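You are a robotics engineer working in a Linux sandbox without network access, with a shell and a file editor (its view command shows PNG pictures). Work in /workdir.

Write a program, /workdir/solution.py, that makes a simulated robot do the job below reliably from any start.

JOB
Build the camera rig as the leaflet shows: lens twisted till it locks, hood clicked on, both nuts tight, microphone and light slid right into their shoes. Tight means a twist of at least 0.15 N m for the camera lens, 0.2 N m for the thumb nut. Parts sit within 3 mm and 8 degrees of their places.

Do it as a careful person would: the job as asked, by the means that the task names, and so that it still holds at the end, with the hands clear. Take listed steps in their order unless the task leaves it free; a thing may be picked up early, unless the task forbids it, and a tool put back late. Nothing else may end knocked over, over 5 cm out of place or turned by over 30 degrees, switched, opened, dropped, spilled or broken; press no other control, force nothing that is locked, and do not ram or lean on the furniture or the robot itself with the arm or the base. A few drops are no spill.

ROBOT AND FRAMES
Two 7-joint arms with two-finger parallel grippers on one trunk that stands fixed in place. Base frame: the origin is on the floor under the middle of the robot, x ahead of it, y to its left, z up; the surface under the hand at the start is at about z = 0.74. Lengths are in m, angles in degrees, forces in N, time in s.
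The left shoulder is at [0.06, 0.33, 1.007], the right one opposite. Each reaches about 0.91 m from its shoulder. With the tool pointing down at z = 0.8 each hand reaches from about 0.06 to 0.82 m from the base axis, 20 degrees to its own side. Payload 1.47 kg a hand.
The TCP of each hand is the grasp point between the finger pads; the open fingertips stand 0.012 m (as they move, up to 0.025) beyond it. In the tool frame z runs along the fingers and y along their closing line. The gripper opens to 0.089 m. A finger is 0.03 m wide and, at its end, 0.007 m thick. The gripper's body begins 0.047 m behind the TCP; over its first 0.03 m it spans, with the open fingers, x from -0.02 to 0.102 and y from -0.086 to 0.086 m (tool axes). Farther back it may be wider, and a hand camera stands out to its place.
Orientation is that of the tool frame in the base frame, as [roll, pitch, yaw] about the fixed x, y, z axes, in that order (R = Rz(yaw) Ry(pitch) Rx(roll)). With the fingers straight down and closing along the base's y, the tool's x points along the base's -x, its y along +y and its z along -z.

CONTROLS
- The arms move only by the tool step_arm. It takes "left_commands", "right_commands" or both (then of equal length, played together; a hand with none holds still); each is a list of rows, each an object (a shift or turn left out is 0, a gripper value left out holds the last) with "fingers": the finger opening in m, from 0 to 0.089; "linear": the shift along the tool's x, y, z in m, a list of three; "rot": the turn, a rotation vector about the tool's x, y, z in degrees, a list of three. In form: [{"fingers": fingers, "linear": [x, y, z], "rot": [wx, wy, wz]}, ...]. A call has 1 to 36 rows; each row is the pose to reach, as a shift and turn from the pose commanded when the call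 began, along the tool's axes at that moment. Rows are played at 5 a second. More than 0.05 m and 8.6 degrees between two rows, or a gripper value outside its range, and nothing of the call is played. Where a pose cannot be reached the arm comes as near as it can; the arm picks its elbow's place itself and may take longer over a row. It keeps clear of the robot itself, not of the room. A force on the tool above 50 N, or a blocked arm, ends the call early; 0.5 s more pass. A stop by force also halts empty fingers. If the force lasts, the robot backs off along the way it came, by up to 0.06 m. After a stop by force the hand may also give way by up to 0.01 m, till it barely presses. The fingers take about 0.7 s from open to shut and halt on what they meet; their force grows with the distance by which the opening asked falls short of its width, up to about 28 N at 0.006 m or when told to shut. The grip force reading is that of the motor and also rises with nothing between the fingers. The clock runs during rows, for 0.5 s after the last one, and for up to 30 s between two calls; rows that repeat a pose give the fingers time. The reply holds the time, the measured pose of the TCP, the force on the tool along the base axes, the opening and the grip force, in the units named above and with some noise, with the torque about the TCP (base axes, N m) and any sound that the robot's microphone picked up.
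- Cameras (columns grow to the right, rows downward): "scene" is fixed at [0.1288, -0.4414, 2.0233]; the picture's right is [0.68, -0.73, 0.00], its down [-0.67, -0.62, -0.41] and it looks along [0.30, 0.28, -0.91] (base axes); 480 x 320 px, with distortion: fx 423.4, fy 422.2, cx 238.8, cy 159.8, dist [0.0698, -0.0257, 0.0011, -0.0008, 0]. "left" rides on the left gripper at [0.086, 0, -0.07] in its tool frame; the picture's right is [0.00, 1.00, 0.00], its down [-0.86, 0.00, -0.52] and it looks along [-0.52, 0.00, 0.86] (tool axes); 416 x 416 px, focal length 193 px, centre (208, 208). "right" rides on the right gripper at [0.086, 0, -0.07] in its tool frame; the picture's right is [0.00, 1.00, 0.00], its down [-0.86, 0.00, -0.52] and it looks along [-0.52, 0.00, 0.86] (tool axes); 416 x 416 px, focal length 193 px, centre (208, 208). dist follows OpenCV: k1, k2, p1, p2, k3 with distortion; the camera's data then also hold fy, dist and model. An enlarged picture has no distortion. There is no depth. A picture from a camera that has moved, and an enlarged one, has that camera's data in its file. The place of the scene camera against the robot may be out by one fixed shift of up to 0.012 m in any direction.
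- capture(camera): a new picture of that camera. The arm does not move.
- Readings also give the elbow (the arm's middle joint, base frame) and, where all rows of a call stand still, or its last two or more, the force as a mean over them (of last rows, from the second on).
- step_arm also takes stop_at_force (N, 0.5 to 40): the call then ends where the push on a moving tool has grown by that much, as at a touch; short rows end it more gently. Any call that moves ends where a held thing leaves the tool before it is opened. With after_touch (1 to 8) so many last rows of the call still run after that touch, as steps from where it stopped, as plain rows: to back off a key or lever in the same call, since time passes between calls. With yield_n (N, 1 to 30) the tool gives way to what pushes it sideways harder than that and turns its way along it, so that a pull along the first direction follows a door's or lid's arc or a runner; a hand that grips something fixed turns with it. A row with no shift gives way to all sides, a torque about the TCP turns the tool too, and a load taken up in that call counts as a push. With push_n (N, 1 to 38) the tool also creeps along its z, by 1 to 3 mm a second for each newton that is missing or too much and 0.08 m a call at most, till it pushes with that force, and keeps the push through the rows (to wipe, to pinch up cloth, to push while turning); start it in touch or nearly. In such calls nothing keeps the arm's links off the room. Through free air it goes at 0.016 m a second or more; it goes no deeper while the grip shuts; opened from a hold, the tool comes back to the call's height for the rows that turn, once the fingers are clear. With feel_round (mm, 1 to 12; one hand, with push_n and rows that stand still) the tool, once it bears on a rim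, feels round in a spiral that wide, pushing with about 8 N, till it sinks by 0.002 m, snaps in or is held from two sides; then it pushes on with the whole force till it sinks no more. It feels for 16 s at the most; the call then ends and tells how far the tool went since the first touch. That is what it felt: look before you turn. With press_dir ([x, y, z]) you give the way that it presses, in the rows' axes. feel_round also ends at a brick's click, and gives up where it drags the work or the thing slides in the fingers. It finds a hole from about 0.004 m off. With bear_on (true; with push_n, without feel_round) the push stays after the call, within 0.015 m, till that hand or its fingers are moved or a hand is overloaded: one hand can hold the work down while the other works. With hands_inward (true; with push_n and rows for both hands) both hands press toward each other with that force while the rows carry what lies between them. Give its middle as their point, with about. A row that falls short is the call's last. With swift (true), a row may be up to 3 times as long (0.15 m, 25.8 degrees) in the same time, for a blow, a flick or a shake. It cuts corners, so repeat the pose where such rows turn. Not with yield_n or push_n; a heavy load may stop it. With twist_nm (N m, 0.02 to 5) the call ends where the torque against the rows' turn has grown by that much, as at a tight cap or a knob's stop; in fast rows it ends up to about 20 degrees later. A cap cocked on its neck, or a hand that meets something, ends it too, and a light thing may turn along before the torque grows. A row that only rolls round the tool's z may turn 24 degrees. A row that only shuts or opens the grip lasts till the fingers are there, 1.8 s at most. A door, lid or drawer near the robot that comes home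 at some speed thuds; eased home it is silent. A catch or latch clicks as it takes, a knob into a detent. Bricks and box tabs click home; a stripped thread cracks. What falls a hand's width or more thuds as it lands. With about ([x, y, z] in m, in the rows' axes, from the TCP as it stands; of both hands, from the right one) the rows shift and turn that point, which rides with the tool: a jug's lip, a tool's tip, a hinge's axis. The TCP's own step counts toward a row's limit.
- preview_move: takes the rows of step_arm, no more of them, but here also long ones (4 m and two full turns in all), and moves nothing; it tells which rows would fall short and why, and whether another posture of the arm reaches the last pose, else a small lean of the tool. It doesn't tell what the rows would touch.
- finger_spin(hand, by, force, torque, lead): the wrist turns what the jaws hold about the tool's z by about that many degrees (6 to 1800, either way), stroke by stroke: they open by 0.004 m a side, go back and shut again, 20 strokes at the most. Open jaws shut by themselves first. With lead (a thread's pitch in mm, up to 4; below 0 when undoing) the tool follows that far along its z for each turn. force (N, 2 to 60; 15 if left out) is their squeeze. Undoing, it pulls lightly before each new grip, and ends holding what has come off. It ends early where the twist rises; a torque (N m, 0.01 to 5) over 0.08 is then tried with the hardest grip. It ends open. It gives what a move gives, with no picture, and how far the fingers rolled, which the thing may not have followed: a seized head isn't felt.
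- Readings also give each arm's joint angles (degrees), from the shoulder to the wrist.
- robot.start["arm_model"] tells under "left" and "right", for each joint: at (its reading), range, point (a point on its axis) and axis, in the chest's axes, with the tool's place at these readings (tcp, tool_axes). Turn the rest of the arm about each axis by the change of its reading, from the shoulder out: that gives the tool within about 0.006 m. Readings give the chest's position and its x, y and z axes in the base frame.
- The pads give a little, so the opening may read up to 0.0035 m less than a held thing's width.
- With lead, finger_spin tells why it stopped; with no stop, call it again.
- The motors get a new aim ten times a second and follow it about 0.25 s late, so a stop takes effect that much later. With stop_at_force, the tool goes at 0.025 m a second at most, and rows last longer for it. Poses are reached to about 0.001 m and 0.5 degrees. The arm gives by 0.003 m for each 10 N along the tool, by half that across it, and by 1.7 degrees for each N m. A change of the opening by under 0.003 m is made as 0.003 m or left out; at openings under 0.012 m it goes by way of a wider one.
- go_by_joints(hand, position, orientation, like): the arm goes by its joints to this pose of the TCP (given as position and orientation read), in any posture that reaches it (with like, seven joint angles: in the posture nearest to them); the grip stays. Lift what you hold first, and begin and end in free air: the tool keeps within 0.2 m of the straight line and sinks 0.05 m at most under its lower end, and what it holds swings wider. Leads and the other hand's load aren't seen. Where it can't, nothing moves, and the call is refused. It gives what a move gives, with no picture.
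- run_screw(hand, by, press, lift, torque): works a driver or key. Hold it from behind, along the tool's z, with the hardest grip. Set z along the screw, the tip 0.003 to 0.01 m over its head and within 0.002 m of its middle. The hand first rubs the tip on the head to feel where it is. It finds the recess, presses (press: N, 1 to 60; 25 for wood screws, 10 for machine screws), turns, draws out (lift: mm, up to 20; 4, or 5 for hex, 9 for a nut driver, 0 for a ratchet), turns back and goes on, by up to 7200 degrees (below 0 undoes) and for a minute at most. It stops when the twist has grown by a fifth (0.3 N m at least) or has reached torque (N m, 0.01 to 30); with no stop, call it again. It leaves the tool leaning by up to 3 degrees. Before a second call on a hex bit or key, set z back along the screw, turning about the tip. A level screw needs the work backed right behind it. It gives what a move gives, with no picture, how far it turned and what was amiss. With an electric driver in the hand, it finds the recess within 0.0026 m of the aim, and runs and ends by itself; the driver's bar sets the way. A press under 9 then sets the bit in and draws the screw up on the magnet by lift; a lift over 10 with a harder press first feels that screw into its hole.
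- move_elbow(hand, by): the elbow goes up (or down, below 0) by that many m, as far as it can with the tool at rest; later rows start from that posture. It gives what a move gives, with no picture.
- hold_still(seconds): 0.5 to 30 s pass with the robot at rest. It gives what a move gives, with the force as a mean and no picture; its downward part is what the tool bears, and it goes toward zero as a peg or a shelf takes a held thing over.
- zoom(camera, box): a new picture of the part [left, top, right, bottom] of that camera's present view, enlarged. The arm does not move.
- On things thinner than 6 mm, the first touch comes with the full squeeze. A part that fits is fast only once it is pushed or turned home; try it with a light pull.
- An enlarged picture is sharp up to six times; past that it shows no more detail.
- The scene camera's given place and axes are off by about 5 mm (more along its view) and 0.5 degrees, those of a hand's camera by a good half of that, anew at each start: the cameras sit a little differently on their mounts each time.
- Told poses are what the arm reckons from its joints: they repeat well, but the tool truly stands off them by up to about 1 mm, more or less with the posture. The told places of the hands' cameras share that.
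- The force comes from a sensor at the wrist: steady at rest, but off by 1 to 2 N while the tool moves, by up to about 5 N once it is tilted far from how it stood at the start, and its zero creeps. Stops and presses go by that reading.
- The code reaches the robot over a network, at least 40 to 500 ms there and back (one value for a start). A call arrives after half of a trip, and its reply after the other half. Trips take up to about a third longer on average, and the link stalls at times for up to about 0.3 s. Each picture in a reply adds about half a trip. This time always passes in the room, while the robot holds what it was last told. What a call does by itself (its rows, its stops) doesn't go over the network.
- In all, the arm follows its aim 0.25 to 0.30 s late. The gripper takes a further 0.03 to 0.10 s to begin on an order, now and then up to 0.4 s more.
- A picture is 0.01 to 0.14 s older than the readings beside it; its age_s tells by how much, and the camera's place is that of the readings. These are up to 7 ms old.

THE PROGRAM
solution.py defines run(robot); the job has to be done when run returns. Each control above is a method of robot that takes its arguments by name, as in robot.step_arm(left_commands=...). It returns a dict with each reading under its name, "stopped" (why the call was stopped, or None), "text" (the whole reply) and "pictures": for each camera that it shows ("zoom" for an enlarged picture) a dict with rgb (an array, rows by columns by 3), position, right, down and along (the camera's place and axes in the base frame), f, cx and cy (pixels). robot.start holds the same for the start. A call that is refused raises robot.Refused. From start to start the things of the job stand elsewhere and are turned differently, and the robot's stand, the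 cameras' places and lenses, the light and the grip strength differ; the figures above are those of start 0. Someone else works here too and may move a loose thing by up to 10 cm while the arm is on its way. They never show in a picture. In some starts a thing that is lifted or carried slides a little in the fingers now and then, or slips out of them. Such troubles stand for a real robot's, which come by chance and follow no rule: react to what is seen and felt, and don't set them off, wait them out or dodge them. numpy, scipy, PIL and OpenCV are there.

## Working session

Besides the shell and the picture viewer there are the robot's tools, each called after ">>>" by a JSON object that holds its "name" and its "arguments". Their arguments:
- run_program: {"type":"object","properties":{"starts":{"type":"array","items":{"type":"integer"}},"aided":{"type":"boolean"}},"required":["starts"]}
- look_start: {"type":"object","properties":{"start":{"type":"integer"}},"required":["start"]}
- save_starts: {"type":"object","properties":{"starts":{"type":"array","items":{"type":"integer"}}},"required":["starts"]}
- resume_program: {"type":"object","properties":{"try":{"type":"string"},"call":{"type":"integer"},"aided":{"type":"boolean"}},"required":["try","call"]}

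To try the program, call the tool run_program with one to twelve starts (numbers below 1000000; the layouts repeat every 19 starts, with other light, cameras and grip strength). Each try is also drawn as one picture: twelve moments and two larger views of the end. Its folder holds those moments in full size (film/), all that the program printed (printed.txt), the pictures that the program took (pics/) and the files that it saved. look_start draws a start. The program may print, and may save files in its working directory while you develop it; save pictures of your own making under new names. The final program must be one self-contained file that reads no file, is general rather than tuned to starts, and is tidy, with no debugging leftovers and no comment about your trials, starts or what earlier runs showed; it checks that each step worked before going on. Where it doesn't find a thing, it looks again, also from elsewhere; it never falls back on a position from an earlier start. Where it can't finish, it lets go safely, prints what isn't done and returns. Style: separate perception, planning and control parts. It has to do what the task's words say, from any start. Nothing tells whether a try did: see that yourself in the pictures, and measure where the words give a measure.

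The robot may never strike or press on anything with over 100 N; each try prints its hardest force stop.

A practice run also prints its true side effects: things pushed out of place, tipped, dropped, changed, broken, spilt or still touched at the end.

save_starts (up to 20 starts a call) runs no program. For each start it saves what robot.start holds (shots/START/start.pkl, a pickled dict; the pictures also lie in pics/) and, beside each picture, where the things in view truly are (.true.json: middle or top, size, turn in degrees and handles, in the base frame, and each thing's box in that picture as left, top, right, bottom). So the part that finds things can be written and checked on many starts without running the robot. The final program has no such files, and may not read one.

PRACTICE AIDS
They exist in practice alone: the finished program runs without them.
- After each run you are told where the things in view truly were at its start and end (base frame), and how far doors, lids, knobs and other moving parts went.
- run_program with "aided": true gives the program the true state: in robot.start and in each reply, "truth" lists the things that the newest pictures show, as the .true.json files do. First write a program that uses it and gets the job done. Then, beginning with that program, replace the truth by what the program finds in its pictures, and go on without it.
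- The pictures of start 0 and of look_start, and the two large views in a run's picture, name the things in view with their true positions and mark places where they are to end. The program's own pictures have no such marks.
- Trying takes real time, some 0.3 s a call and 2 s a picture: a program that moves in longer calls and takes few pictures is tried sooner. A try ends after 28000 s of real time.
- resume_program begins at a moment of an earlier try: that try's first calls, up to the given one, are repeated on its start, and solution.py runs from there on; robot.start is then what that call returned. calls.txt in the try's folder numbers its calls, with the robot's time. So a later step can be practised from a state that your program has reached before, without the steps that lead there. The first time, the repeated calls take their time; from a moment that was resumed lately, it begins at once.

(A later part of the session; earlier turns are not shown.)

```bash
cd /workdir && cat src/34_find.py src/36_eyes.py
```

```text
# ======================================================================================
# Perception: finding things on the table
# ======================================================================================

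# Spans of brightness, redness and blueness of each paint, as logarithms against the table's colour.
PAINTS = {
    "table": ((-0.3, 0.25), (-0.03, 0.04), (-0.05, 0.025)),
    "dark": ((-4, -0.75), (-0.06, 0.08), (-0.06, 0.07)),
    "slate": ((-0.85, -0.28), (-0.08, 0.0), (0.055, 0.15)),
    "foam": ((-1.2, -0.55), (-0.06, 0.02), (0.0, 0.09)),
    "metal": ((-0.8, 0.8), (-0.06, 0.01), (0.02, 0.1)),
    "panel": ((-1.2, -0.4), (-0.02, 0.1), (-0.2, 0.0)),
    "glass": ((-1.5, -0.6), (-0.8, -0.15), (0.12, 0.34)),
    "blue": ((-1.2, 0.0), (-0.6, -0.08), (0.2, 0.8)),
    "red": ((-1.6, 0.1), (0.25, 1.6), (-0.1, 0.1)),
    "wood": ((-1.3, -0.1), (0.18, 0.35), (-0.45, -0.15)),
    "amber": ((-1.1, 0.0), (0.34, 0.65), (-1.4, -0.4)),
}


def paint_maps(view):
    """For each paint, how well each pixel matches it, from 0 to 1."""
    rgb = cv2.GaussianBlur(view.rgb.astype(np.float32), (0, 0), 0.8) + 8
    pixels = rgb[view.open_pixels() > 0]
    grey = pixels[np.ptp(pixels, axis=1) < 0.2 * pixels.mean(1)]
    table = np.median(grey[grey.mean(1) > 0.7 * np.percentile(grey.mean(1), 97)], 0) if len(grey) else 170
    rgb = rgb / np.float32(table)
    features = np.log(np.dstack([rgb.mean(2), rgb[..., 0] / rgb[..., 1], rgb[..., 2] / rgb[..., 1]]))
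    maps = []
    for spans in np.float32(list(PAINTS.values())):
        excess = (features - np.clip(features, spans[:, 0], spans[:, 1])) / np.float32((0.12, 0.04, 0.022))
        maps.append(np.exp(-0.5 * np.sum(excess ** 2, 2)))
    return maps


def nearest_views(views, point, count):
    """The views that show a point largest."""
    seeing = []
    for view in views:
        seen = apply(inverse(view.camera), point)
        if view.holds(view.project(seen), 12) and view.open_pixels()[tuple(view.project(seen)[::-1].astype(int))]:
            seeing.append((np.linalg.norm(seen) / view.f, view))
    return [view for _, view in sorted(seeing, key=lambda s: s[0])[:count]]


class Chart:
    """The space over the table in cells, coloured from several views.

    Layer 0 tells whether some view sees bare table through the cell, the others how many see each paint.
    """

    CELL, STOREY, STOREYS = 2.5 * MM, 5 * MM, 30
    CORNER, SIZE = np.array([0.12, -0.76]), (400, 520)

    def __init__(self, views):
        self.views = views
        pictures = []
        for view in views:
            seen = view.open_pixels().astype(np.float32)
            layers = [m * seen for m in paint_maps(view)] + [seen]
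            pictures.append([np.uint8(255 * np.dstack(layers[k:k + 4])) for k in range(0, 12, 4)])
        self.cells = np.zeros((len(PAINTS), self.STOREYS, *self.SIZE), np.uint8)
        for k in range(self.STOREYS):
            plane = self.CELL * EY, self.CELL * EX, np.array([*self.CORNER, TABLE_Z + k * self.STOREY])
            total = np.zeros((3, *self.SIZE, 4), np.uint16)
            for view, picture in zip(views, pictures):
                warped = [cv2.warpPerspective(p, view.homography(plane), self.SIZE[::-1],
                                              flags=cv2.INTER_LINEAR | cv2.WARP_INVERSE_MAP) for p in picture]
                total += warped
                np.maximum(self.cells[0, k], warped[0][..., 0], out=self.cells[0, k])
            total = np.moveaxis(total, 3, 1).reshape(12, *self.SIZE).astype(np.float32)
            self.cells[1:, k] = 255 * total[1:-1] / np.maximum(total[-1], 300)

    def cells_of(self, points):
        return tuple(np.clip(np.round((points[:, :2] - self.CORNER) / self.CELL), 0, np.array(self.SIZE) - 1).astype(int).T)

    def room(self, parts):
        """Points on everything but the parts, and points of the table's top that nothing else takes up.

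        What lies beyond the farthest part counts as a bank that rises from there.
        """
        clouds = np.vstack([part.cloud() for part in parts])
        own = np.zeros(self.SIZE, bool)
        own[self.cells_of(clouds)] = True
        own = ndimage.distance_transform_edt(~own) * self.CELL
        foot = clouds[:, 0].max() + 0.02
        bare = ndimage.binary_opening(self.cells[0, 0] > 128, iterations=3)
        bare[int((foot - self.CORNER[0]) / self.CELL):] = False
        patches = ndimage.label(bare)[0]
        outline = cv2.convexHull(np.argwhere(patches == np.bincount(patches[bare]).argmax())[:, ::-1].astype(np.int32))
        top = ndimage.binary_erosion(cv2.fillConvexPoly(np.zeros(self.SIZE, np.uint8), outline, 1), iterations=3)
        foreign = ndimage.binary_opening(top & (self.cells[0, 0] < 128) & (own > 0.012), iterations=3)
        solid = (self.cells[0] < 128) & ndimage.binary_dilation(foreign, iterations=6) & (own > 0.008)
        solid = np.logical_and.accumulate(solid | (np.arange(self.STOREYS) < 6)[:, None, None]) & solid
        k, i, j = np.nonzero((solid & ~ndimage.binary_erosion(solid))[:, ::2, ::2])
        clutter = np.column_stack([self.CORNER + 2 * self.CELL * np.column_stack([i, j]), TABLE_Z + k * self.STOREY])
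        y, height = np.meshgrid(np.arange(-0.8, 0.5, 0.012), np.arange(0, 0.28, 0.01))
        bank = np.column_stack([foot + 0.7 * height.ravel(), y.ravel(), TABLE_Z + height.ravel()])
        free = top & (bare | (own < 0.012)) & ~ndimage.binary_dilation(foreign, iterations=6)
        return np.vstack([clutter, bank]), self.CORNER + self.CELL * np.argwhere(ndimage.binary_erosion(free, iterations=2))

    @staticmethod
    def stencil(kind, rest):
        """Points in a resting thing that show its paints from above, and points round it (paint 0)."""
        shape, dice = kind.shape_at(rest), np.random.default_rng(0)
        n = int(kind.radius / (2 * MM)) + 6
        xy = np.stack(np.meshgrid(*[np.arange(-n, n + 1) * 2 * MM] * 2, indexing="ij"), -1)
        feet = np.column_stack([xy.reshape(-1, 2) + apply(rest, kind.middle)[:2], np.full(xy.size // 2, -MM)])
        tops = 0.2 * shape.crossings(apply(inverse(rest), feet), apply(inverse(rest), feet + 0.2 * EZ))
        top = tops.max(1).reshape(xy.shape[:2])
        paint = np.array([list(PAINTS).index(p) for p in shape.paints])[tops.argmax(1)].reshape(top.shape)
        low = 0.9 if len(set(kind.shape.paints)) > 1 else 0.1 if shape is kind.shape else 0.5
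        away, nearest = ndimage.distance_transform_edt(top == 0, return_indices=True)
        groups = [(0, (away >= 2.5) & (away <= 4), 0.85 * top[tuple(nearest)])]
        for p in np.unique(paint[top > 0]):
            area = (top > 0) & (paint == p)
            core = ndimage.binary_erosion(area)
            groups.append((p, core if core.sum() > 0.3 * area.sum() else area, dice.uniform(low, 0.95, top.shape) * top))
        rows = []
        for p, area, z in groups:
            count = 40 if p == 0 else int(np.clip(5 * area.sum() ** 0.4, 4, 60))
            rows.append(dice.permutation(np.column_stack([xy[area], z[area], np.full(area.sum(), p)]))[:count])
        return np.vstack(rows)

    def matches(self, kind, rest, count):
        """The places where a thing resting that way fits the colours best, as (score, pose)."""
        stencil, edge = self.stencil(kind, rest), 52
        storeys = np.clip(np.round(stencil[:, 2] / self.STOREY), 0, self.STOREYS - 1).astype(int)
        paints, (rows, columns) = stencil[:, 3].astype(int), np.array(self.SIZE) - 2 * edge
        upright = abs(rest[2, 2]) > 0.9
        period = 180 if kind.fold == 2 and upright else 360
        turns = 1 if kind.round and upright else int(max(36, kind.radius / (1.6 * MM)) * period / 360)
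        found = []
        for yaw in np.arange(turns) * period / turns:
            steps = np.clip(np.round(stencil[:, :2] @ turn(EZ, yaw)[:2, :2].T / self.CELL) + edge, 0, 2 * edge)
            sums = np.zeros((2, rows, columns), np.uint16)
            for paint, storey, (i, j) in zip(paints, storeys, steps.astype(int)):
                sums[min(paint, 1)] += self.cells[paint, storey, i:i + rows, j:j + columns]
            score = sums[0].astype(np.float32) * sums[1] / (255 ** 2 * np.sum(paints == 0) * np.sum(paints > 0))
            for _ in range(count):
                cell = np.array(np.unravel_index(score.argmax(), score.shape))
                found.append((score.max(), self.CORNER + (cell + edge) * self.CELL, yaw))
                score[max(cell[0] - 10, 0):cell[0] + 11, max(cell[1] - 10, 0):cell[1] + 11] = 0
        best = []
        for score, xy, yaw in sorted(found, key=lambda f: -f[0]):
            if all(np.linalg.norm(xy - b[1]) > 0.02 or abs(wrap(yaw - b[2], period)) > 50 for b in best):
                best.append((score, xy, yaw))
                if len(best) == count:
                    break
        centring = shift(*-apply(rest, kind.middle)[:2]) @ rest
        return [(score, flat_pose(*xy, yaw) @ centring) for score, xy, yaw in best]

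    def find(self, thing, others, rests):
        """Looks for a thing apart from the others; gives the best merit and pose."""
        taken = cKDTree(np.vstack([t.cloud() for t in others] + [np.zeros((1, 3))]))
        candidates = [(score * (1 if rest is thing.kind.rests[0] else 0.9), where)
                      for rest in rests for score, where in self.matches(thing.kind, rest, 14)
                      if np.mean(taken.query(apply(where, thing.kind.cloud[::5]))[0] < 4 * MM) < 0.2]
        candidates.sort(key=lambda c: -c[0])
        trial, best = Thing(thing.name, thing.kind), (0.0, None)
        for score, where in candidates[:20]:
            trial.put(where)
            views = nearest_views(self.views, trial.middle(), 4)
            if views and score > max(best[0], 0.25):
                hits = fit_things(views, [Freedom.resting(trial, 5)], (7, 5, 3, 2, 2), others)[trial]
                best = max(best, (score * support(hits), trial.pose), key=lambda b: b[0])
        return best


class Eyes:
    """Takes pictures with the hands' cameras and keeps the world's poses true to them."""

    SEEN = 0.5
    NEAR = (2.5, 1.8, 1.2, 0.8)

    def __init__(self, robot, world):
        self.robot, self.world = robot, world
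        for hand in world.hands:
            hand.mount = inverse(hand.pose) @ camera_pose(robot.start["pictures"][hand.name])

    def look(self, hand, points=None):
        """A view from a hand: all of its picture, or an enlarged part that holds the points."""
        if points is None:
            picture = self.robot.capture(camera=hand.name)["pictures"][hand.name]
        else:
            wide = self.robot.start["pictures"][hand.name]
            size = len(wide["rgb"])
            seen = apply(inverse(hand.pose @ hand.mount), points)
            pixels = np.clip(seen[:, :2] / np.maximum(seen[:, 2:], 0.02) * wide["f"] + size / 2, 0, size)
            side = int(np.clip(1.15 * np.ptp(pixels, axis=0).max() + 16, 70, size))
            left, top = (int(v) for v in np.clip((pixels.min(0) + pixels.max(0) - side) / 2, 0, size - side))
            picture = self.robot.zoom(camera=hand.name, box=[left, top, left + side, top + side])["pictures"]["zoom"]
        hand.pose = camera_pose(picture) @ inverse(hand.mount)
        return View(picture, hand, [(gripper_shape(round(h.gap, 3)), h.pose) for h in self.world.hands])

    def fit(self, views, freedom, reaches=NEAR, align=False):
        """Fits a thing together with what is fitted to it."""
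        rigid = [Freedom.seated(t) for t in self.world.riders(freedom.thing)]
        return fit_things(views, [freedom, *rigid], reaches, self.world.known(), align=align)

    def track(self, views, thing, freedom, play, span, degrees, doubt=0.08):
        """Fits a thing where it should be and at the likeliest poses round that; gives the support.

        Another pose has to fit better by the doubt to be believed.
        """
        here, things = thing.pose, [thing] + self.world.riders(thing)
        hits = self.fit(views, freedom(thing, play))[None]
        best, where = support(hits), thing.pose
        needed = best + doubt
        for enough in (0.98, 0.9):
            if needed > enough:
                break
            thing.put(where, thing.carrier)
            moves = likely_moves(views, things, self.world.known(), *freedom(thing, play).moves(span, degrees), 5)
            for start in moves @ where:
                if np.abs(apply(start, thing.kind.cloud) - apply(where, thing.kind.cloud)).max() > 1.5 * MM:
                    thing.put(start, thing.carrier)
                    self.fit(views, freedom(thing, 2.0))
                    found = support(self.fit(views, freedom(thing, 1.0))[None], len(hits))
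                    if found > needed:
                        needed, best, where = found, found, thing.pose
        thing.put(where if best > self.SEEN else here, thing.carrier)
        return best

    def locate(self, views, thing):
        """Measures a thing on the table near its known pose, either way round; tells whether it is there."""
        best = self.track(views, thing, Freedom.resting, 3.0, 14, 12)
        if thing.kind.fold == 1 and thing is not self.world.base:
            here = thing.pose
            thing.put(turn_about(thing.middle(), EZ, 180) @ here)
            turned = self.track(views, thing, Freedom.resting, 3.0, 6, 4)
            if turned <= best:
                thing.put(here)
            best = max(best, turned)
        return best > self.SEEN

    def locate_held(self, views, thing):
        """Measures how a thing lies in the fingers, where it may have slid or swung; tells whether it shows."""
        return self.track(views, thing, Freedom.held, 0.7, 14, 30, 0.2 if len(views) == 1 else 0.08) > self.SEEN

    def locate_rig(self, views):
        """Measures the base with all that is fitted to it, and aligns the views on it; tells whether it shows."""
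        base = self.world.base
        base.put(flat_pose(*base.pose[:2, 3], yaw_of(base.pose)))
        seen = self.track(views, base, Freedom.resting, 1.5, 12, 5) > self.SEEN
        if seen:
            self.fit(views, Freedom.resting(base, 0.5), align=True)
        return seen

    def locate_seated(self, views, part):
        """Measures a part at its seat or on its way in; tells whether it shows there."""
        return self.track(views, part, Freedom.seated, 1.5, 24, 8) > self.SEEN

    def missed(self, views, thing):
        """Whether wide views that should show a thing on the table don't."""
        near, here = nearest_views(views, thing.middle(), 3), thing.pose
        if len(near) < 2:
            return False
        hits = self.fit(near, Freedom.resting(thing, 1.5), (2.5, 2))[None]
        thing.put(here)
        return support(hits) < 0.4

    def calibrate(self, views):
        """Fits how the cameras truly sit on the hands, from views of the base; tells whether they agree."""
        for reaches in ((13, 10, 7, 4, 3), (4,) + self.NEAR):
            hits = fit_things(views, [Freedom.resting(self.world.base, 5)], reaches, calibrate={v.hand for v in views})
        return support(hits[None]) > 0.68

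    def search(self, chart, things, rests=None):
        """Finds lost things in a chart, the large ones first; those that don't show stay lost."""
        for thing in sorted(things, key=lambda t: -t.kind.radius):
            merit, where = chart.find(thing, self.world.known(), thing.kind.rests[:rests])
            if merit > 0.3:
                thing.put(where)
```

```bash
cd /workdir && cat src/60_arms.py src/70_handle.py
```

```text
# ======================================================================================
# Control: the arms
# ======================================================================================

class Arms:
    """The robot's calls, in poses of the base frame; every reply updates the hands."""

    def __init__(self, robot, hands):
        self.robot, self.hands = robot, hands
        self.read(robot.start)
        for hand in hands:
            hand.aim = hand.pose

    def read(self, reading):
        self.reading = reading
        for hand in self.hands:
            rotation = Rotation.from_euler("xyz", reading[hand.name + "_orientation"], degrees=True)
            hand.pose = pose(rotation.as_matrix(), reading[hand.name + "_position"])
            hand.joints = np.array(reading[hand.name + "_joint angles"], float)
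            hand.gap = float(np.clip(reading[hand.name + "_finger_gap"], 0, 0.089))
            hand.force = np.array(reading.get(hand.name + "_mean force", reading[hand.name + "_force"]))
            hand.torque = np.array(reading[hand.name + "_ft_torque"])

    def heard(self, *sounds):
        lines = [line for line in self.reading["text"].split("\n") if line.startswith("heard")]
        return any(sound in line for sound in sounds for line in lines)

    def call(self, control, **arguments):
        try:
            self.read(getattr(self.robot, control)(**arguments))
        except self.robot.Refused as refusal:
            raise Refusal(f"{control} was refused: {refusal}") from refusal
        stopped = self.reading["stopped"]
        for words, meaning in (("passed its limit", "a hand ran into something"), ("left the tool", "it slipped")):
            if words in (stopped or ""):
                for hand in self.hands:
                    hand.aim = hand.pose
                raise Trouble(meaning)
        return stopped

    @staticmethod
    def rows(hand, poses):
        return [{"linear": step[:3, 3].tolist(), "rot": rotation_vector(step).tolist()}
                for step in (inverse(hand.aim) @ p for p in poses)]

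    def can_follow(self, hand, poses):
        """Whether the arm, from its present posture, reaches all along a way."""
        with contextlib.suppress(self.robot.Refused):
            reply = self.robot.preview_move(**{hand.name + "_commands": self.rows(hand, poses)})
            return "every row is in reach" in reply["text"]
        return False

    def play(self, hand, poses, fingers=None, **options):
        """Plays one row for each pose; gives why the call stopped, or None."""
        start, rows = hand.aim, self.rows(hand, poses)
        if fingers is not None:
            rows[0]["fingers"] = float(fingers)
        stopped = self.call("step_arm", **{hand.name + "_commands": rows}, **options)
        if stopped and "row's line" in stopped:
            line = [blend(a, b, s) for a, b in zip([start] + poses, poses) for s in np.linspace(0, 1, 9)]
            hand.aim = min(line, key=lambda p: np.dot(difference(p, hand.pose), (1, MM)))
        elif stopped or "push_n" in options or "out of reach" in self.reading["text"]:
            hand.aim = hand.pose
        else:
            hand.aim = poses[-1]
        return stopped

    def follow(self, hand, poses, stride=0.025, sweep=6.0, fingers=None, **options):
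        """Goes along straight lines through the poses, by so many metres and degrees a row at most."""
        rows = []
        for a, b in zip([hand.aim] + poses, poses):
            n = int(max(np.array(difference(a, b)) / (stride, sweep))) + 1
            rows += [blend(a, b, (k + 1) / n) for k in range(n)]
        rows.append(rows[-1])
        for k in range(0, len(rows), 34):
            stopped = self.play(hand, rows[k:k + 34], fingers, **options)
            if stopped:
                return stopped
        return None

    def glide(self, hand, poses, **options):
        """A move through free air, which has to arrive."""
        stopped = self.follow(hand, poses, **options)
        if not stopped and np.any(np.greater(difference(hand.pose, poses[-1]), (2 * MM, 1))):
            hand.aim = hand.pose
            stopped = self.follow(hand, poses[-1:], **options)
        distance, angle = difference(hand.pose, poses[-1])
        if stopped or distance > 4 * MM or angle > 3:
            hand.aim = hand.pose
            raise Trouble(f"the {hand.name} hand did not get to its pose ({stopped or 'it fell short'})")

    def settle(self, hand, target):
        """Goes to a pose close by as exactly as the arm can."""
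        aim = target
        for _ in range(3):
            self.play(hand, [aim] * 2)
            distance, angle = difference(hand.pose, target)
            if distance < 0.5 * MM and angle < 0.3:
                return
            aim = aim @ blend(np.eye(4), inverse(hand.pose) @ target, 0.7)

    def touch(self, hand, target, force, stride=0.004, **options):
        """Goes toward a pose till the push has grown by the force; tells whether it touched."""
        return bool(self.follow(hand, [target], stride, stop_at_force=force, **options))

    def swing(self, hand, target, joints):
        """Goes to a pose by the joints, into the posture given."""
        angles = Rotation.from_matrix(target[:3, :3]).as_euler("xyz", degrees=True)
        stopped = self.call("go_by_joints", hand=hand.name, position=target[:3, 3].tolist(),
                            orientation=angles.tolist(), like=joints.tolist())
        arrived = not stopped and difference(hand.pose, target)[0] < 4 * MM
        hand.aim = target if arrived else hand.pose
        if not arrived:
            raise Trouble(f"the {hand.name} arm did not get to its pose ({stopped or 'it fell short'})")

    def set_fingers(self, hand, gap):
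        self.play(hand, [hand.aim], gap)

    def press(self, hand, direction, force, **options):
        """Presses along a direction of the base frame, standing still."""
        way = hand.aim[:3, :3].T @ direction
        return self.play(hand, [hand.aim] * 5, push_n=force, press_dir=way.tolist(), **options)

    def nudge(self, hand, step):
        """Shifts the aim by a short step and reads the force at rest."""
        aim = moved(hand.aim, step)
        self.play(hand, [blend(hand.aim, aim, 0.5)] + [aim] * 4)

    def relax(self, hand, free, limit=2.5):
        """Gives way till the force is as it was in free air, so that the hand won't spring when it lets go."""
        for _ in range(6):
            load = hand.force - free
            if np.linalg.norm(load) < limit:
                break
            self.nudge(hand, 0.45 * MM * load)
        if difference(hand.aim, hand.pose)[0] > 3 * MM:
            hand.aim = hand.pose

    def spin(self, hand, degrees, torque, lead):
        """Turns what the jaws hold about the tool's z, stroke by stroke; tells whether it came tight."""
        stopped = self.call("finger_spin", hand=hand.name, by=degrees, torque=torque, lead=lead)
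        hand.aim = hand.pose
        if "nothing" in (stopped or ""):
            raise Trouble("the fingers lost what they were turning")
        return "rose to the torque" in (stopped or "")


# ======================================================================================
# Control: looking for things, taking them and carrying them
# ======================================================================================

class Handler:
    """Moves the hands about and brings things from where they lie to where they are wanted."""

    def __init__(self, robot):
        self.world = World()
        self.arms = Arms(robot, self.world.hands)
        self.eyes = Eyes(robot, self.world)
        self.planner = Planner(self.world, robot.start)
        self.last_reach = None

    # ---- moving about

    def rise(self, hand):
        """Lifts a hand from where it is into free air, as far as its posture lets it."""
        if hand.pose[2, 3] < GATE_Z - 0.01:
            clear = raised(hand.aim, np.clip(0.86 - hand.aim[2, 3], 0.01, 0.09))
            self.arms.follow(hand, [clear, self.planner.gate(hand, clear)], stride=0.02)
            self.check_load(hand)

    def back_off(self, hand, distance=0.06):
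        self.arms.glide(hand, [hand.aim @ shift(z=-distance)], stride=0.012)

    def withdraw(self, hand):
        """Opens an unladen hand a little and draws it back from whatever it is at."""
        self.arms.set_fingers(hand, min(hand.gap + 0.01, WIDEST))
        self.back_off(hand)

    def travel(self, reach):
        """Takes a hand to the gate of a reach, by way of its home or a middle posture where need be."""
        hand = reach.hand
        self.rise(hand)
        if np.abs(hand.joints - reach.joints).max() < 8 and difference(hand.aim, reach.poses[0])[0] < MM:
            return
        for route in self.planner.routes(reach):
            try:
                for tool, joints in route:
                    self.arms.swing(hand, tool, joints)
            except Refusal:
                continue
            return self.check_load(hand)
        raise Trouble(f"there is no free way for the {hand.name} arm")

    def park(self, hand):
        self.travel(self.planner.homes[hand])

    def make_room(self, hand):
        """Sends the other hand home; where this one is in its way, it goes home first."""
        try:
            self.park(hand.other)
        except Trouble:
            self.park(hand)
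            self.park(hand.other)

    def enter(self, reach, count, alone=True):
        """Takes a hand to the gate of a reach and on through so many of its poses."""
        hand, self.last_reach = reach.hand, reach
        if alone:
            self.make_room(hand)
        self.travel(reach)
        self.arms.glide(hand, reach.poses[:count + 1], stride=0.02, fingers=None if self.world.load(hand) else reach.gap)

    def carry(self, reach, inward):
        """Takes a laden hand to the first of some poses: low over the things if it can, else by the reach's gate."""
        hand, self.last_reach = reach.hand, reach
        self.make_room(hand)
        ways = self.planner.low_ways(hand, inward[0])
        way = next((way for way in ways if self.arms.can_follow(hand, way + inward[1:])), None)
        if not way:
            self.travel(reach)
        self.arms.glide(hand, way or inward[:1], stride=0.02)
        self.check_load(hand)

    def check_load(self, hand):
        thing = self.world.load(hand)
        if thing and hand.gap < 0.5 * thing.width:
            thing.lose()
            raise Trouble(f"the {thing.name} slipped out of the fingers")

    # ---- looking for things

    def scan(self, near=None):
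        """Views of the table from above by the free hands: all of it, or enlarged ones of the part near a point."""
        views = []
        area = None if near is None else (*near[:2], TABLE_Z + 0.03) + 0.15 * np.vstack([np.eye(3)[:2], -np.eye(3)[:2]])
        for hand in self.world.hands:
            for reach in self.planner.stations(hand, near) if not self.world.load(hand) else ():
                self.make_room(hand)
                self.travel(reach)
                if hand.gap < WIDEST - 0.005:
                    self.arms.set_fingers(hand, WIDEST)
                views.append(self.eyes.look(hand, area))
        return views

    def calibrate(self):
        base, views = self.world.base, []
        for hand in self.world.hands[::-1]:
            self.make_room(hand)
            for reach in self.planner.calibration_tour(hand):
                self.travel(reach)
                views.append(self.eyes.look(hand, base.cloud()))
        return self.eyes.calibrate(views)

    def survey(self):
        """Finds all the parts and the room round them, and measures the hands' cameras on the base."""
        world = self.world
        for _ in range(3):
            views = self.scan()
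            self.eyes.search(Chart(views), [world.base], 1)
            if world.base.known and self.calibrate():
                break
            world.base.lose()
        else:
            raise Trouble("the base was not found")
        chart = Chart(views)
        self.eyes.search(chart, world.lost(), 1)
        world.clutter, world.bare = chart.room(world.known())

    def find(self, thing):
        """Looks for a lost thing near its last place, then all over the table."""
        for near in (thing.last_seen, None):
            views = self.scan(near)
            for other in self.world.loose():
                if self.eyes.missed(views, other):
                    other.lose()
            self.eyes.search(Chart(views), self.world.lost())
            if thing.known:
                return
        raise Trouble(f"the {thing.name} was not found")

    # ---- taking and passing

    def grip(self, thing, hand, grasp):
        """Shuts the fingers on a thing and checks that it is between them."""
        self.arms.set_fingers(hand, 0)
        if abs(hand.gap - grasp.width) > min(0.005, 0.6 * grasp.width):
            self.arms.set_fingers(hand, grasp.opening(0.016))
            self.back_off(hand)
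            raise Trouble(f"the fingers did not close on the {thing.name} as expected")

    def close_in(self, hand, tool):
        """The last stretch to a grasp; it ends at a touch."""
        self.arms.touch(hand, tool, 6, 0.005)
        if difference(hand.pose, tool)[0] > 0.004:
            self.back_off(hand, 0.05)
            raise Trouble("a finger touched something on its way in")

    def pick(self, thing, reach):
        hand, planned = reach.hand, thing.pose
        self.enter(reach, 1)
        for back in (0.04, 0):
            if not self.eyes.locate([self.eyes.look(hand, thing.surroundings())], thing):
                thing.lose()
                raise Trouble(f"the {thing.name} is not where it was")
            tool = thing.pose @ inverse(planned) @ reach.poses[-1]
            if not self.planner.still_fits(reach, tool):
                raise Trouble(f"the {thing.name} lies otherwise than planned")
            if back:
                self.arms.glide(hand, [tool @ shift(z=-0.085), tool @ shift(z=-back)], stride=0.01)
        self.close_in(hand, tool)
        self.grip(thing, hand, reach.grasp)
        thing.take(hand, tool @ inverse(reach.grasp.tool))
        self.arms.glide(hand, [raised(hand.aim, 0.03)], stride=0.008)
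        self.check_load(hand)

    def inspect_held(self, thing):
        """Measures how a thing lies in its hand."""
        hand = thing.carrier
        if not self.eyes.locate_held([self.eyes.look(hand, thing.surroundings())], thing):
            raise Trouble(f"the {thing.name} does not show in the fingers")

    def hand_over(self, thing, give, take):
        giver, taker = give.hand, take.hand
        self.carry(give, give.poses[-1:])
        self.inspect_held(thing)
        self.enter(take, 1, alone=False)
        views = [self.eyes.look(hand, thing.surroundings()) for hand in (taker, giver)]
        seen = self.eyes.locate_held(views, thing)
        tool = thing.pose @ take.grasp.tool
        if not seen or clearance(tool, take.gap, gripper_cloud(giver.pose, giver.gap), False) < -0.002:
            raise Trouble(f"the {thing.name} does not lie right for the other hand")
        self.arms.glide(taker, [tool @ shift(z=-0.1), tool @ shift(z=-0.045)], stride=0.012)
        self.close_in(taker, tool)
        self.grip(thing, taker, take.grasp)
        self.arms.set_fingers(giver, give.gap)
        thing.take(taker, tool @ inverse(take.grasp.tool))
        self.back_off(giver, 0.12)

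    def bring(self, thing, site, plan=None):
        """Gets a thing into a hand that can take it to a site; gives that hand's reach."""
        for _ in range(4):
            if not thing.carrier and not plan:
                thing.ground()
            plan = plan or self.planner.transfer(thing, site)
            if not plan:
                self.clear_way(thing, site)
                continue
            (pick, meeting, place), plan = plan, None
            if pick:
                self.pick(thing, pick)
            if meeting:
                self.hand_over(thing, *meeting)
            self.inspect_held(thing)
            if np.all(np.less(difference(inverse(thing.local), place.grasp.tool), (0.008, 12))):
                return place
        raise Trouble(f"there is no way to bring the {thing.name} to its place")

    # ---- setting down

    def let_go(self, thing, hand, host=None):
        self.arms.set_fingers(hand, min(thing.width + self.planner.RELEASE_ROOM, WIDEST))
        thing.put(thing.goal() if host else thing.pose, host)
        self.back_off(hand)

    def set_down(self, thing, site, plan=None):
        """Stands a thing on the table, lowering it till the table bears it."""
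        place = self.bring(thing, site, plan)
        hand = place.hand
        tools = site.tools(Grasp(inverse(thing.local), thing.width), place.twin)
        self.carry(place, tools)
        weight = max(-hand.force[2], 0)
        for _ in range(3):
            self.arms.touch(hand, raised(tools[-1], -0.006), weight + 3)
            self.check_load(hand)
            if hand.pose[2, 3] < tools[-1][2, 3] + 0.004:
                break
        self.let_go(thing, hand)
        thing.put(site.seat @ place.twin)
        if not self.eyes.locate([self.eyes.look(hand, thing.surroundings())], thing):
            thing.lose()
            raise Trouble(f"the {thing.name} did not stay where it was set down")

    def clear_way(self, thing, site):
        """Sets aside what keeps a thing from a site, or else the thing itself, so as to take it another way."""
        blockers = self.planner.blockers(thing, site)
        if not blockers or thing.carrier:
            self.set_aside(thing, None if blockers else site)
        for blocker in blockers:
            self.set_aside(blocker)

    def set_aside(self, thing, onward=None):
        """Moves a thing to a free spot, from which it can go on to a site if one is given."""
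        found = self.planner.stopover(thing, onward)
        if not found:
            raise Trouble(f"there is no place to set the {thing.name} down")
        self.set_down(thing, *found)
```

```bash
cd /workdir && cat src/80_job.py dev/hook.py
```

```text
# ======================================================================================
# Control: joining parts
# ======================================================================================

class Fitter(Handler):
    """Joins a part to the rig, in one of the ways that the leaflet shows, and checks the joint."""

    LENS_TWIST, NUT_TWIST = 0.28, 0.35
    SPIRAL = [0.55 * MM * np.sqrt(k) * np.array([np.cos(2.4 * k), np.sin(2.4 * k)]) for k in (0, *range(3, 18))]
    CAMERA_HOLDS = tuple(Pinch((x, 19, 22), EZ, 44, (14, 8)) for x in (-45, 45))

    def __init__(self, robot):
        super().__init__(robot)
        self.watching = False
        self.asides = itertools.cycle((0, 0, 0.0012, 0, -0.0012))

    # ---- lining up

    def views_of(self, thing, hand):
        """Pictures of a part and its seat by the hand at work, and by the other one if it is watching."""
        area = np.vstack([thing.surroundings(), apply(thing.goal(), thing.kind.cloud), thing.host.cloud()])
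        views = [self.eyes.look(h, area) for h in ((hand, hand.other) if self.watching else (hand,))]
        if not self.eyes.locate_rig(views):
            self.world.base.lose()
            raise Trouble("the base does not show where it was")
        return views

    def sight(self, thing):
        """Measures a held part and the rig in the same pictures."""
        self.check_load(thing.carrier)
        if not self.eyes.locate_held(self.views_of(thing, thing.carrier), thing):
            raise Trouble(f"the {thing.name} does not show in the fingers")

    def sight_seated(self, thing, hand):
        """Measures a part that was left on the rig; one that has not entered its host counts as loose."""
        if not self.eyes.locate_seated(self.views_of(thing, hand), thing):
            thing.lose()
            raise Trouble(f"the {thing.name} does not show in its place")
        if not thing.has_entered():
            thing.put(thing.pose)
            raise Trouble(f"the {thing.name} is not in its place")

    def post_watch(self, thing, busy):
        """Brings the free hand's camera to a place from which it sees the work from another side."""
        reach = self.planner.lookout(thing.carrier.other, thing, busy)
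        if reach:
            self.enter(reach, 1, alone=False)
        self.watching = reach is not None

    def retake(self, thing):
        """Takes hold of a part whose joint is not finished; gives the hand's reach."""
        reach = self.planner.regrasp(thing)
        if not reach:
            raise Trouble(f"the {thing.name} can't be taken where it is")
        self.enter(reach, 1)
        self.sight_seated(thing, reach.hand)
        where = thing.pose @ reach.twin
        self.arms.glide(reach.hand, [where @ reach.grasp.tool @ shift(z=-back) for back in (0.085, 0.04)], stride=0.01)
        self.close_in(reach.hand, where @ reach.grasp.tool)
        self.grip(thing, reach.hand, reach.grasp)
        thing.take(reach.hand, where)
        return reach

    @contextlib.contextmanager
    def lined_up(self, thing):
        """Brings a part just before its seat, or takes it where it is if it has entered that already.

        Gives the hand and its poses for moves in the seat's frame. After trouble, the hand takes the part
        back the way it came, or leaves it there if it is caught.
        """
        site, fresh, self.watching = rig_site(thing), not thing.fitted, False
        place = self.bring(thing, site) if fresh else self.retake(thing)
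        hand, way = place.hand, site.way

        def tool(move):
            return thing.goal() @ move @ place.twin @ inverse(thing.local)

        if fresh:
            self.carry(place, [tool(move) for move in way])
            self.post_watch(thing, [tool(way[1]), tool(way[-1]), tool(way[-1]) @ shift(z=-0.06), place.poses[0]])
            self.sight(thing)
            self.arms.glide(hand, [tool(way[0])], stride=0.01)
        free = hand.force
        try:
            if fresh:
                self.arms.touch(hand, tool(way[1]), 4)
                self.sight(thing)
                self.arms.settle(hand, tool(way[1]))
            yield hand, tool
        except Trouble:
            if thing.carrier is not hand:
                self.withdraw(hand)
            elif any(self.arms.touch(hand, tool(move), 4) for move in way[1::-1]) and thing.has_entered():
                self.arms.relax(hand, free)
                self.let_go(thing, hand, thing.host)
            raise
        self.confirm(thing, hand)

    @contextlib.contextmanager
    def steadied(self, hand, thing, pinches, busy):
        """Has a hand hold a fitted part still while the other hand works at the busy poses."""
        reach = self.planner.steadying(hand, thing, pinches, busy)
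        if not reach:
            raise Trouble(f"the {thing.name} can't be held still")
        self.enter(reach, 1, alone=False)
        self.close_in(hand, reach.poses[-1])
        self.grip(thing, hand, reach.grasp)
        self.watching = True
        try:
            yield
        finally:
            self.watching = False
            self.withdraw(hand)
            self.rise(hand)

    # ---- pushing and checking

    def slide_home(self, thing, hand, target, force=5):
        """Moves a part straight into a loose seat till it bears there; on the rim, it feels for the way in."""
        direction, free = -thing.goal()[:3, :3] @ unit(thing.entry), hand.force
        for search in (3, 3, 5, None):
            short = (target - hand.pose)[:3, 3] @ direction
            touched = self.arms.touch(hand, moved(hand.aim, (max(short, 0) + 0.007) * direction), force)
            self.check_load(hand)
            short = (target - hand.pose)[:3, 3] @ direction
            if -0.004 < short < 0.002 and (touched or (free - hand.force) @ direction > 1.5):
                return
            if short < 0 or not search:
                break
            self.arms.press(hand, direction, 8, feel_round=search)
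            self.arms.relax(hand, free)
        raise Trouble(f"the {thing.name} did not go into its place")

    def tap_in(self, thing, hand, tool, start, enough, force):
        """Eases a part in where a firm push would shift the rig; after each tap on the rim it tries beside that."""
        for aside in self.SPIRAL:
            self.arms.settle(hand, tool(shift(*aside, start)))
            outside = hand.aim
            self.arms.touch(hand, moved(outside, -0.012 * thing.goal()[:3, 2]), force, 0.001)
            self.check_load(hand)
            if thing.misfit()[0] < enough:
                return
            self.arms.glide(hand, [outside], stride=0.002)
        raise Trouble(f"the {thing.name} did not go into its place")

    def shove(self, hand, direction, free, limit, step):
        """Pushes step by step, giving way sideways, till a catch is heard or the push reaches a limit."""
        for _ in range(20):
            load = hand.force - free
            if self.arms.heard("snap", "click") or -load @ direction > limit:
                break
            self.arms.nudge(hand, step * direction + 0.2 * MM * (load - (load @ direction) * direction))

    def holds_fast(self, hand, direction):
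        """Tries a joint with a light pull."""
        before = hand.force
        self.arms.nudge(hand, 0.003 * direction)
        pull = (before - hand.force) @ direction
        self.arms.nudge(hand, -0.003 * direction)
        return pull > 1.0

    def confirm(self, thing, hand):
        """Checks in pictures that a part sits in its place."""
        self.sight_seated(thing, hand)
        if not thing.is_home():
            raise Trouble(f"the {thing.name} is not all the way in")
        thing.local, thing.done = thing.seat, True

    # ---- the kinds of joint

    def drop_in(self, thing):
        """Lowers a part into its brackets or over the posts."""
        with self.lined_up(thing) as (hand, tool):
            free = hand.force
            self.slide_home(thing, hand, tool(np.eye(4)))
            self.arms.relax(hand, free * (1, 1, 0))
            self.let_go(thing, hand, thing.host)

    def twist_on(self, lens):
        """Pushes the lens into the mount and turns it clockwise, stroke by stroke, till it is tight."""
        with self.lined_up(lens) as (hand, tool):
            if lens.misfit()[0] > 0.0022:
                self.tap_in(lens, hand, tool, 0.008, 0.0022, 2.5)
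            centre, axis, start = lens.pose[:3, 3], lens.pose[:3, 2], hand.aim
            for _ in range(6):
                if self.twist(hand, centre, axis):
                    break
                if lens.carrier is hand and not self.holds_fast(hand, axis):
                    raise Trouble("the lens did not catch in its mount")
                lens.put(lens.goal(), lens.host)
                self.arms.set_fingers(hand, lens.width + 0.01)
                self.arms.glide(hand, [start], sweep=5)
                self.arms.set_fingers(hand, 0)
            else:
                raise Trouble("the lens did not lock")
            self.let_go(lens, hand, lens.host)

    def twist(self, hand, centre, axis):
        """One clockwise stroke about an axis, slow where the torque rises; tells whether it came tight."""
        def turn_by(degrees):
            self.arms.play(hand, [turn_about(centre, axis, -degrees) @ hand.aim] * 4)
            return hand.moment(centre, axis)

        slack = turn_by(0)
        stroke = [turn_about(centre, axis, -degrees) @ hand.aim for degrees in range(2, 41, 2)]
        if not self.arms.play(hand, stroke + stroke[-1:] * 2, twist_nm=0.15):
            return False
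        return any(turn_by(1.5) - slack > self.LENS_TWIST for _ in range(10))

    def click_on(self, hood):
        """Pushes the hood onto the lens till it clicks, while the other hand holds the camera."""
        with self.lined_up(hood) as (hand, tool):
            with self.steadied(hand.other, self.world.things["camera"], self.CAMERA_HOLDS, [tool(np.eye(4))]):
                if not hood.has_entered():
                    self.sight(hood)
                    self.arms.settle(hand, tool(shift(z=0.009)))
                free, inward = hand.force, -hood.goal()[:3, 2]
                self.slide_home(hood, hand, tool(shift(z=0.001)))
                self.shove(hand, inward, free, 32, 0.003)
                clicked = self.arms.heard("snap", "click")
                self.arms.relax(hand, free)
                if not clicked and not self.holds_fast(hand, -inward):
                    raise Trouble("the hood did not click")
                self.let_go(hood, hand, hood.host)

    def screw_on(self, nut):
        """Sets a nut on its post's thread and spins it down tight."""
        with self.lined_up(nut) as (hand, tool):
            free = hand.force
            if not nut.has_entered():
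                self.tap_in(nut, hand, tool, 0.014, 0.009, 4)
            self.arms.relax(hand, free, 1.2)
            nut.put(nut.goal(), nut.host)
            if not any(self.arms.spin(hand, 900, self.NUT_TWIST, 1.15) for _ in range(6)):
                raise Trouble(f"the {nut.name} did not come tight")
            self.back_off(hand)

    def slide_in(self, thing):
        """Sets a foot on the bar, toe first, and slides it along that into its shoe, up to the stop.

        It is let go even if it sticks: standing by itself sets it straight for the next try.
        """
        with self.lined_up(thing) as (hand, tool):
            free, along = hand.force, thing.goal()[:3, 1]
            if not thing.has_entered():
                start = shift(next(self.asides), -0.0235, 0) @ turn_about((0, 0.01, 0), EX, -1)
                self.arms.settle(hand, tool(raised(start, 0.004)))
                if not self.arms.touch(hand, tool(raised(start, -0.005)), 2, 0.002):
                    raise Trouble(f"the {thing.name} did not meet the bar")
                self.arms.nudge(hand, -0.0006 * EZ)
            self.arms.touch(hand, moved(hand.aim, (thing.misfit()[0] + 0.0055) * along), 5, 0.002)
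            self.shove(hand, along, free, 4.5, 0.0015)
            self.arms.relax(hand, free)
            self.check_load(hand)
            self.let_go(thing, hand, thing.host)

    def slot_in(self, thing):
        """Lays the filter against the light's face and slides it down that into the slot."""
        with self.lined_up(thing) as (hand, tool):
            if not thing.has_entered():
                self.arms.touch(hand, tool(shift(0, -0.003, 0.0375)), 4, 0.002)
                self.arms.touch(hand, tool(shift(0, 0.002, 0.0375)), 1.5, 0.001)
            self.slide_home(thing, hand, tool(np.eye(4)), 4)
            self.let_go(thing, hand, thing.host)


# ======================================================================================
# The job
# ======================================================================================

class Builder(Fitter):
    """Works through the leaflet; after trouble it goes on with the first step that is not done."""

    TRIES = 7

    def __init__(self, robot):
        super().__init__(robot)
        self.base_site, self.way_made, self.failures = None, False, collections.Counter()
        self.leaflet = [(self.world.things[name], join) for name, join in [
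            ("battery", self.drop_in), ("camera", self.drop_in), ("lens", self.twist_on), ("hood", self.click_on),
            ("left grip", self.drop_in), ("right grip", self.drop_in), ("bar", self.drop_in),
            ("left nut", self.screw_on), ("right nut", self.screw_on),
            ("microphone", self.slide_in), ("light", self.slide_in), ("filter", self.slot_in)]]

    def next_step(self):
        """The thing to deal with next and how; None when all parts are on."""
        base = self.world.base
        if not self.world.riders(base) and (base.carrier or base.pose[0, 1] < 0.6):
            return base, self.face_base
        if self.world.things["camera"].done and not self.way_made:
            return base, self.make_way
        return next(((thing, join) for thing, join in self.leaflet if not thing.done), None)

    def face_base(self, base):
        """Turns the base round, so that its lens side faces the robot."""
        self.base_site = self.base_site or table_site(base.pose @ turn(EZ, 180))
        self.set_down(base, self.base_site)

    def make_way(self, _):
        """Sets aside the parts that would hinder the work, or that the growing rig would hem in."""
        for listing in (self.planner.in_the_way, self.planner.hemmed_in):
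            for thing in listing():
                any(self.attempt(thing, self.set_aside) for _ in range(2))
        self.way_made = True

    def attempt(self, thing, step):
        """Tries a step once, with the hands free of other things; tells whether it worked."""
        try:
            for load in map(self.world.load, self.world.hands):
                if load not in (None, thing):
                    self.set_aside(load)
            for needed in (self.world.base, thing):
                if not needed.known:
                    self.find(needed)
            step(thing)
            return True
        except Trouble as trouble:
            print(f"{thing.name}: {trouble}")
            self.recover()
            return False

    def recover(self):
        """Gets the hands into free air after trouble, and shuns the pose at which it came."""
        if self.last_reach:
            self.planner.shunned.append((self.last_reach.hand, self.last_reach.poses[-1]))
        for hand in self.world.hands:
            with contextlib.suppress(Trouble):
                self.check_load(hand)
            with contextlib.suppress(Trouble):
                if not self.world.load(hand) and hand.pose[2, 3] < GATE_Z - 0.1:
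                    self.withdraw(hand)
                self.rise(hand)

    def build(self):
        self.survey()
        while step := self.next_step():
            self.work(*step)

    def work(self, thing, step):
        self.world.pair_up()
        if not self.attempt(thing, step):
            self.failures[thing] += 1
            if self.failures[thing] == self.TRIES:
                raise Trouble(f"giving up on the {thing.name}")

    def leave(self):
        """Sets down what is still held and takes the hands away."""
        for hand in self.world.hands:
            with contextlib.suppress(Trouble):
                if self.world.load(hand):
                    self.set_aside(self.world.load(hand))
        for hand in self.world.hands:
            with contextlib.suppress(Trouble):
                self.make_room(hand)


def run(robot):
    builder = Builder(robot)
    try:
        builder.build()
    except Trouble as trouble:
        print(trouble)
    builder.leave()
    undone = [thing.name for thing, _ in builder.leaflet if not thing.done]
    print("Not done: " + ", ".join(undone) if undone else "The rig is built.")

# ---- development hook
import time, pickle, traceback, sys, os
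np.set_printoptions(precision=2,suppress=True,linewidth=200)
NAMES={'rig base':'base','video camera':'camera','battery pack':'battery','top bar':'bar','wooden grip':'grip','shotgun microphone':'microphone','video light':'light','amber filter':'filter','camera lens':'lens','lens hood':'hood','thumb nut':'nut'}
LOG=open('log.txt','w',buffering=1)
def log(*a): print(*a,file=LOG)
_print=print
def print(*a,**k):
    if not (a and a[0] in('twist','pull','face')): _print(*a,**k)
    if 'file' not in k: _print('##',*a,file=LOG)
PV=1
class Spy:
    def __init__(s,r,n=0):
        s.r=r; s.n=n; s.start=r.start; s.Refused=r.Refused; s.truth={}; s.t=0; s.W=None; s.stale={}; s.cpu=time.process_time()
    def __getattr__(s,name):
        def f(**kw):
            cpu=time.process_time()-s.cpu
            try: L=getattr(s.r,name)(**kw)
            except s.Refused as e:
                log('   REFUSED',name,e); raise
            finally: s.cpu=time.process_time()
            if name=='preview_move':
                log('       preview',L['text'][:150]); s.n+=PV; return L
            s.n+=1; s.last=L
            who=[f.name for f in traceback.extract_stack()[:-1] if f.name not in('call','play','follow','f','run','attempt','<module>','<listcomp>','<lambda>','wrapped','_run_code','_run_module_as_main','__enter__','__exit__')][-3:]
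            h=kw.get('hand') or kw.get('camera') or ('left' if 'left_commands' in kw else 'right' if 'right_commands' in kw else None)
            opt={k:v for k,v in kw.items() if k in('stop_at_force','push_n','feel_round','twist_nm','yield_n','by','torque','lead')}
            txt=''
            if 't' in L: s.t=L['t']
            for k in ([h] if h else ['left','right']):
                if k+'_position' in L:
                    txt+=' %s %s F%s g%.1f'%(k[0],np.array(L[k+'_position'])*1000,np.array(L.get(k+'_mean force',L[k+'_force'])),L[k+'_finger_gap']*1000)
            extra=[k[:260] for k in L['text'].split('\n') if ('out of reach' in k or not k.startswith(('left','right','chest','t:','stops so','picture','truth','stopped'))) and name not in('zoom','capture')]
            st=(L.get('stopped') or '').replace('the force on the tool ','').split('; the commanded')[0][:200]
            log('%d t%.0f%s %s %s'%(s.n,s.t,' cpu%.1f'%cpu if cpu>1 else '','>'.join(who),name if name!='step_arm' else ''),opt or '',txt,st,extra or '')
            for t in L.get('truth') or []:
                k=NAMES.get(t['name'])
                if k and name in('zoom','capture'): s.truth.setdefault(s.n,[]).append((k,t))
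            if s.W and name in('zoom','capture'):
                for t in s.W.known():
                    c=[(np.linalg.norm(np.array(u['centre'])-t.middle()),u) for k,u in s.truth.get(s.n,[]) if k==t.name.split()[-1]]
                    if c:
                        d,u=min(c,key=lambda c:c[0]); two=t.name.endswith(('nut','grip')) and len(c)<2 and d>0.105
                        if d>(0.0035 if isinstance(t.carrier,Hand) else 0.007) and not two and abs(d-s.stale.get(t.name,0))>0.002 and s.n>30:
                            s.stale[t.name]=d; log('       STALE',t.name,'in hand' if isinstance(t.carrier,Hand) else '',(t.middle()-u['centre'])*1000,'tilt',u.get('tilt'))
            return L
        return f
def truth_err(t):
    c=[(np.linalg.norm(np.array(u['centre'])-t.middle()),u) for k,u in SPY.truth.get(SPY.n,[]) if k==t.name.split()[-1]]
    if not c: return ''
    u=min(c,key=lambda c:c[0])[1]
    b=angle_between(t.pose[:3,2],EZ)
    return 'err%s'%((t.middle()-u['centre'])*1000).round(1)+(' TILT %.0f true %s'%(b,u.get('tilt')) if abs(b-u.get('tilt',b))>2.5 else '')
SHOT=[0]
def overlay(views,things,tag):
    ims=[]
    for v in views[:3]:
        im=cv2.resize((255*(v.rgb/255.)**0.75).astype(np.uint8),None,fx=1.5,fy=1.5,interpolation=cv2.INTER_CUBIC)
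        for k,t in enumerate(things):
            at=inverse(v.camera)@t.pose
            o=Outline(v,t.shape,lambda x:at,None,[(sh,inverse(v.camera)@w) for sh,w in v.grippers+[(u.shape,u.pose) for u in SPY.W.known() if u is not t]]); o.trace(0)
            for p in o.pixels(0): cv2.circle(im,tuple(int(a) for a in ((p+0.5)*1.5-0.5)*16),12,[(0,255,0),(255,0,255),(0,255,255),(255,255,0)][k%4],-1,cv2.LINE_AA,4)
        ims.append(im)
    os.makedirs('ov',exist_ok=True)
    cv2.imwrite('ov/%03d_%s.jpg'%(SPY.n,tag),np.hstack(ims)[...,::-1])
def watch(name):
    old=getattr(Eyes,name)
    def wrapped(self,views,*a,**k):
        W=SPY.W; thing=a[0] if a else W.base; before=thing.pose; os.makedirs('fit',exist_ok=True); self.sup=[]
        pickle.dump(dict(name=name,thing=thing.name,views=[(cv2.imencode('.png',v.rgb)[1],v.told,v.f,v.centre,v.hand.name) for v in views],
            hands=[(h.pose,h.gap,h.mount,h.flaw) for h in W.hands],things={n:(getattr(t.carrier,'name',None),t.local,t.found,t.width) for n,t in W.things.items()},truth=SPY.truth.get(SPY.n,[])),open('fit/%03d_%s.pkl'%(SPY.n,name),'wb'))
        r=old(self,views,*a,**k)
        d=difference(before,thing.pose)
        log('      ',name,thing.name,'moved %.1f mm %.1f deg'%(d[0]*1000,d[1]),self.sup,truth_err(thing),np.array(thing.misfit())*(1000,1000,1) if name=='locate_seated' else '')
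        if name!='locate_rig' or not r:
            overlay(views,[t for t in W.known() if t.carrier or t in (thing,W.base)],name+'_'+thing.name.replace(' ','_'))
        return r
    setattr(Eyes,name,wrapped)
for n in ('locate','locate_held','locate_rig','locate_seated'): watch(n)
_t=Eyes.track
def trk(self,*a):
    r=_t(self,*a); self.sup.append(round(float(r),2)); return r
Eyes.track=trk; Eyes.sup=[]
_find=Chart.find
def cf(self,thing,*a):
    r=_find(self,thing,*a); log('       find',thing.name,'%.2f'%r[0],None if r[1] is None else (r[1][:3,3]*1000,round(yaw_of(r[1])),round(r[1][2,2],1))); return r
Chart.find=cf
_se=Eyes.search
def se(self,chart,things,rests=None):
    W=SPY.W
    if SPY.n>60:
        os.makedirs('fit',exist_ok=True)
        tru=[u for n in sorted(SPY.truth) if n>SPY.n-26 for u in SPY.truth[n]]
        pickle.dump(dict(name='search',thing=things[0].name if things else 'base',views=[(cv2.imencode('.png',v.rgb)[1],v.told,v.f,v.centre,v.hand.name) for v in chart.views],grippers=[[(at) for _,at in v.grippers] for v in chart.views],
            hands=[(h.pose,h.gap,h.mount,h.flaw) for h in W.hands],things={n:(getattr(t.carrier,'name',None),t.local,t.found,t.width) for n,t in W.things.items()},truth=tru,clutter=W.clutter,bare=W.bare),open('fit/%03d_search.pkl'%SPY.n,'wb'))
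        for t in things: log('       truly',t.name,[(u['centre'],u['yaw'],u.get('tilt')) for k,u in tru if k==t.name.split()[-1]][-2:])
    return _se(self,chart,things,rests)
Eyes.search=se
_tr=Planner.transfer
def tr(self,thing,*a):
    r=_tr(self,thing,*a)
    if sys._getframe(1).f_code.co_name=='bring': log('       plan',thing.name,r and [(x.hand.name,'tilt %.0f'%angle_between(x.poses[-1][:3,2],-EZ),'tcp',x.grasp.tool[:3,3]*1000,'gap %.0f'%(x.gap*1000)) for x in (r[0],r[2]) if x],r and bool(r[1]))
    return r
Planner.transfer=tr
_lw=Planner.low_ways
def lw(self,hand,target):
    n=0
    for w in _lw(self,hand,target):
        n+=1; log('       low way',[round(p[2,3]*1000) for p in [hand.aim]+w],'turn %.0f'%difference(hand.aim,target)[1]); yield w
    log('       NO LOW WAY after',n)
Planner.low_ways=lw
def dump(b,k):
    W=b.world
    st=dict(k=k,n=SPY.n,clutter=W.clutter,bare=W.bare,hands=[(h.aim,h.mount,h.flaw) for h in W.hands],things={n:(getattr(t.carrier,'name',None),t.local,t.found,t.width) for n,t in W.things.items()},start={a:SPY.start[a] for a in('arm_model','chest position','pictures')})
    pickle.dump(st,open('state%02d.pkl'%k,'wb')); log('STATE',k,'call',SPY.n)
def restore(b,st):
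    W=b.world; W.clutter,W.bare=st['clutter'],st['bare']
    for h,v in zip(W.hands,st['hands']): h.aim,h.mount,h.flaw=v
    for n,(c,l,f,w) in st['things'].items():
        t=W.things[n]; t.carrier=W.things.get(c) or {h.name:h for h in W.hands}.get(c); t.local,t.found,t.width=l,f,w
        if t.fitted: t.local=t.seat; t.done=True
    b.way_made=st['k']>3
def run(robot):
    global SPY
    st=pickle.loads(RESUME) if RESUME else None
    SPY=Spy(robot,st['n'] if st else 0)
    if st: SPY.start={**robot.start,**st['start']}
    b=Builder(SPY); SPY.W=b.world; b.TRIES=TRIES
    t0=time.time()
    try:
        if st: restore(b,st)
        else: b.survey(); b.world.lost() and print('lost',[t.name for t in b.world.lost()])
        order=['face_base','battery','camera','make_way']+[t.name for t,_ in b.leaflet[2:]]; seen=set()
        while step:=b.next_step():
            k=order.index(step[1].__name__ if step[0] is b.world.base else step[0].name)
            if k not in seen: seen.add(k); dump(b,k)
            if k>=UPTO: break
            b.work(*step)
        else:
            dump(b,14); b.leave(); print('BUILT')
        if 'extra' in globals(): extra(b)
    except Trouble as e: print('GAVE UP',e)
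    except Exception: print('CRASH',traceback.format_exc()[-600:])
    print('real %.0f cpu %.0f'%(time.time()-t0,time.process_time()))
```

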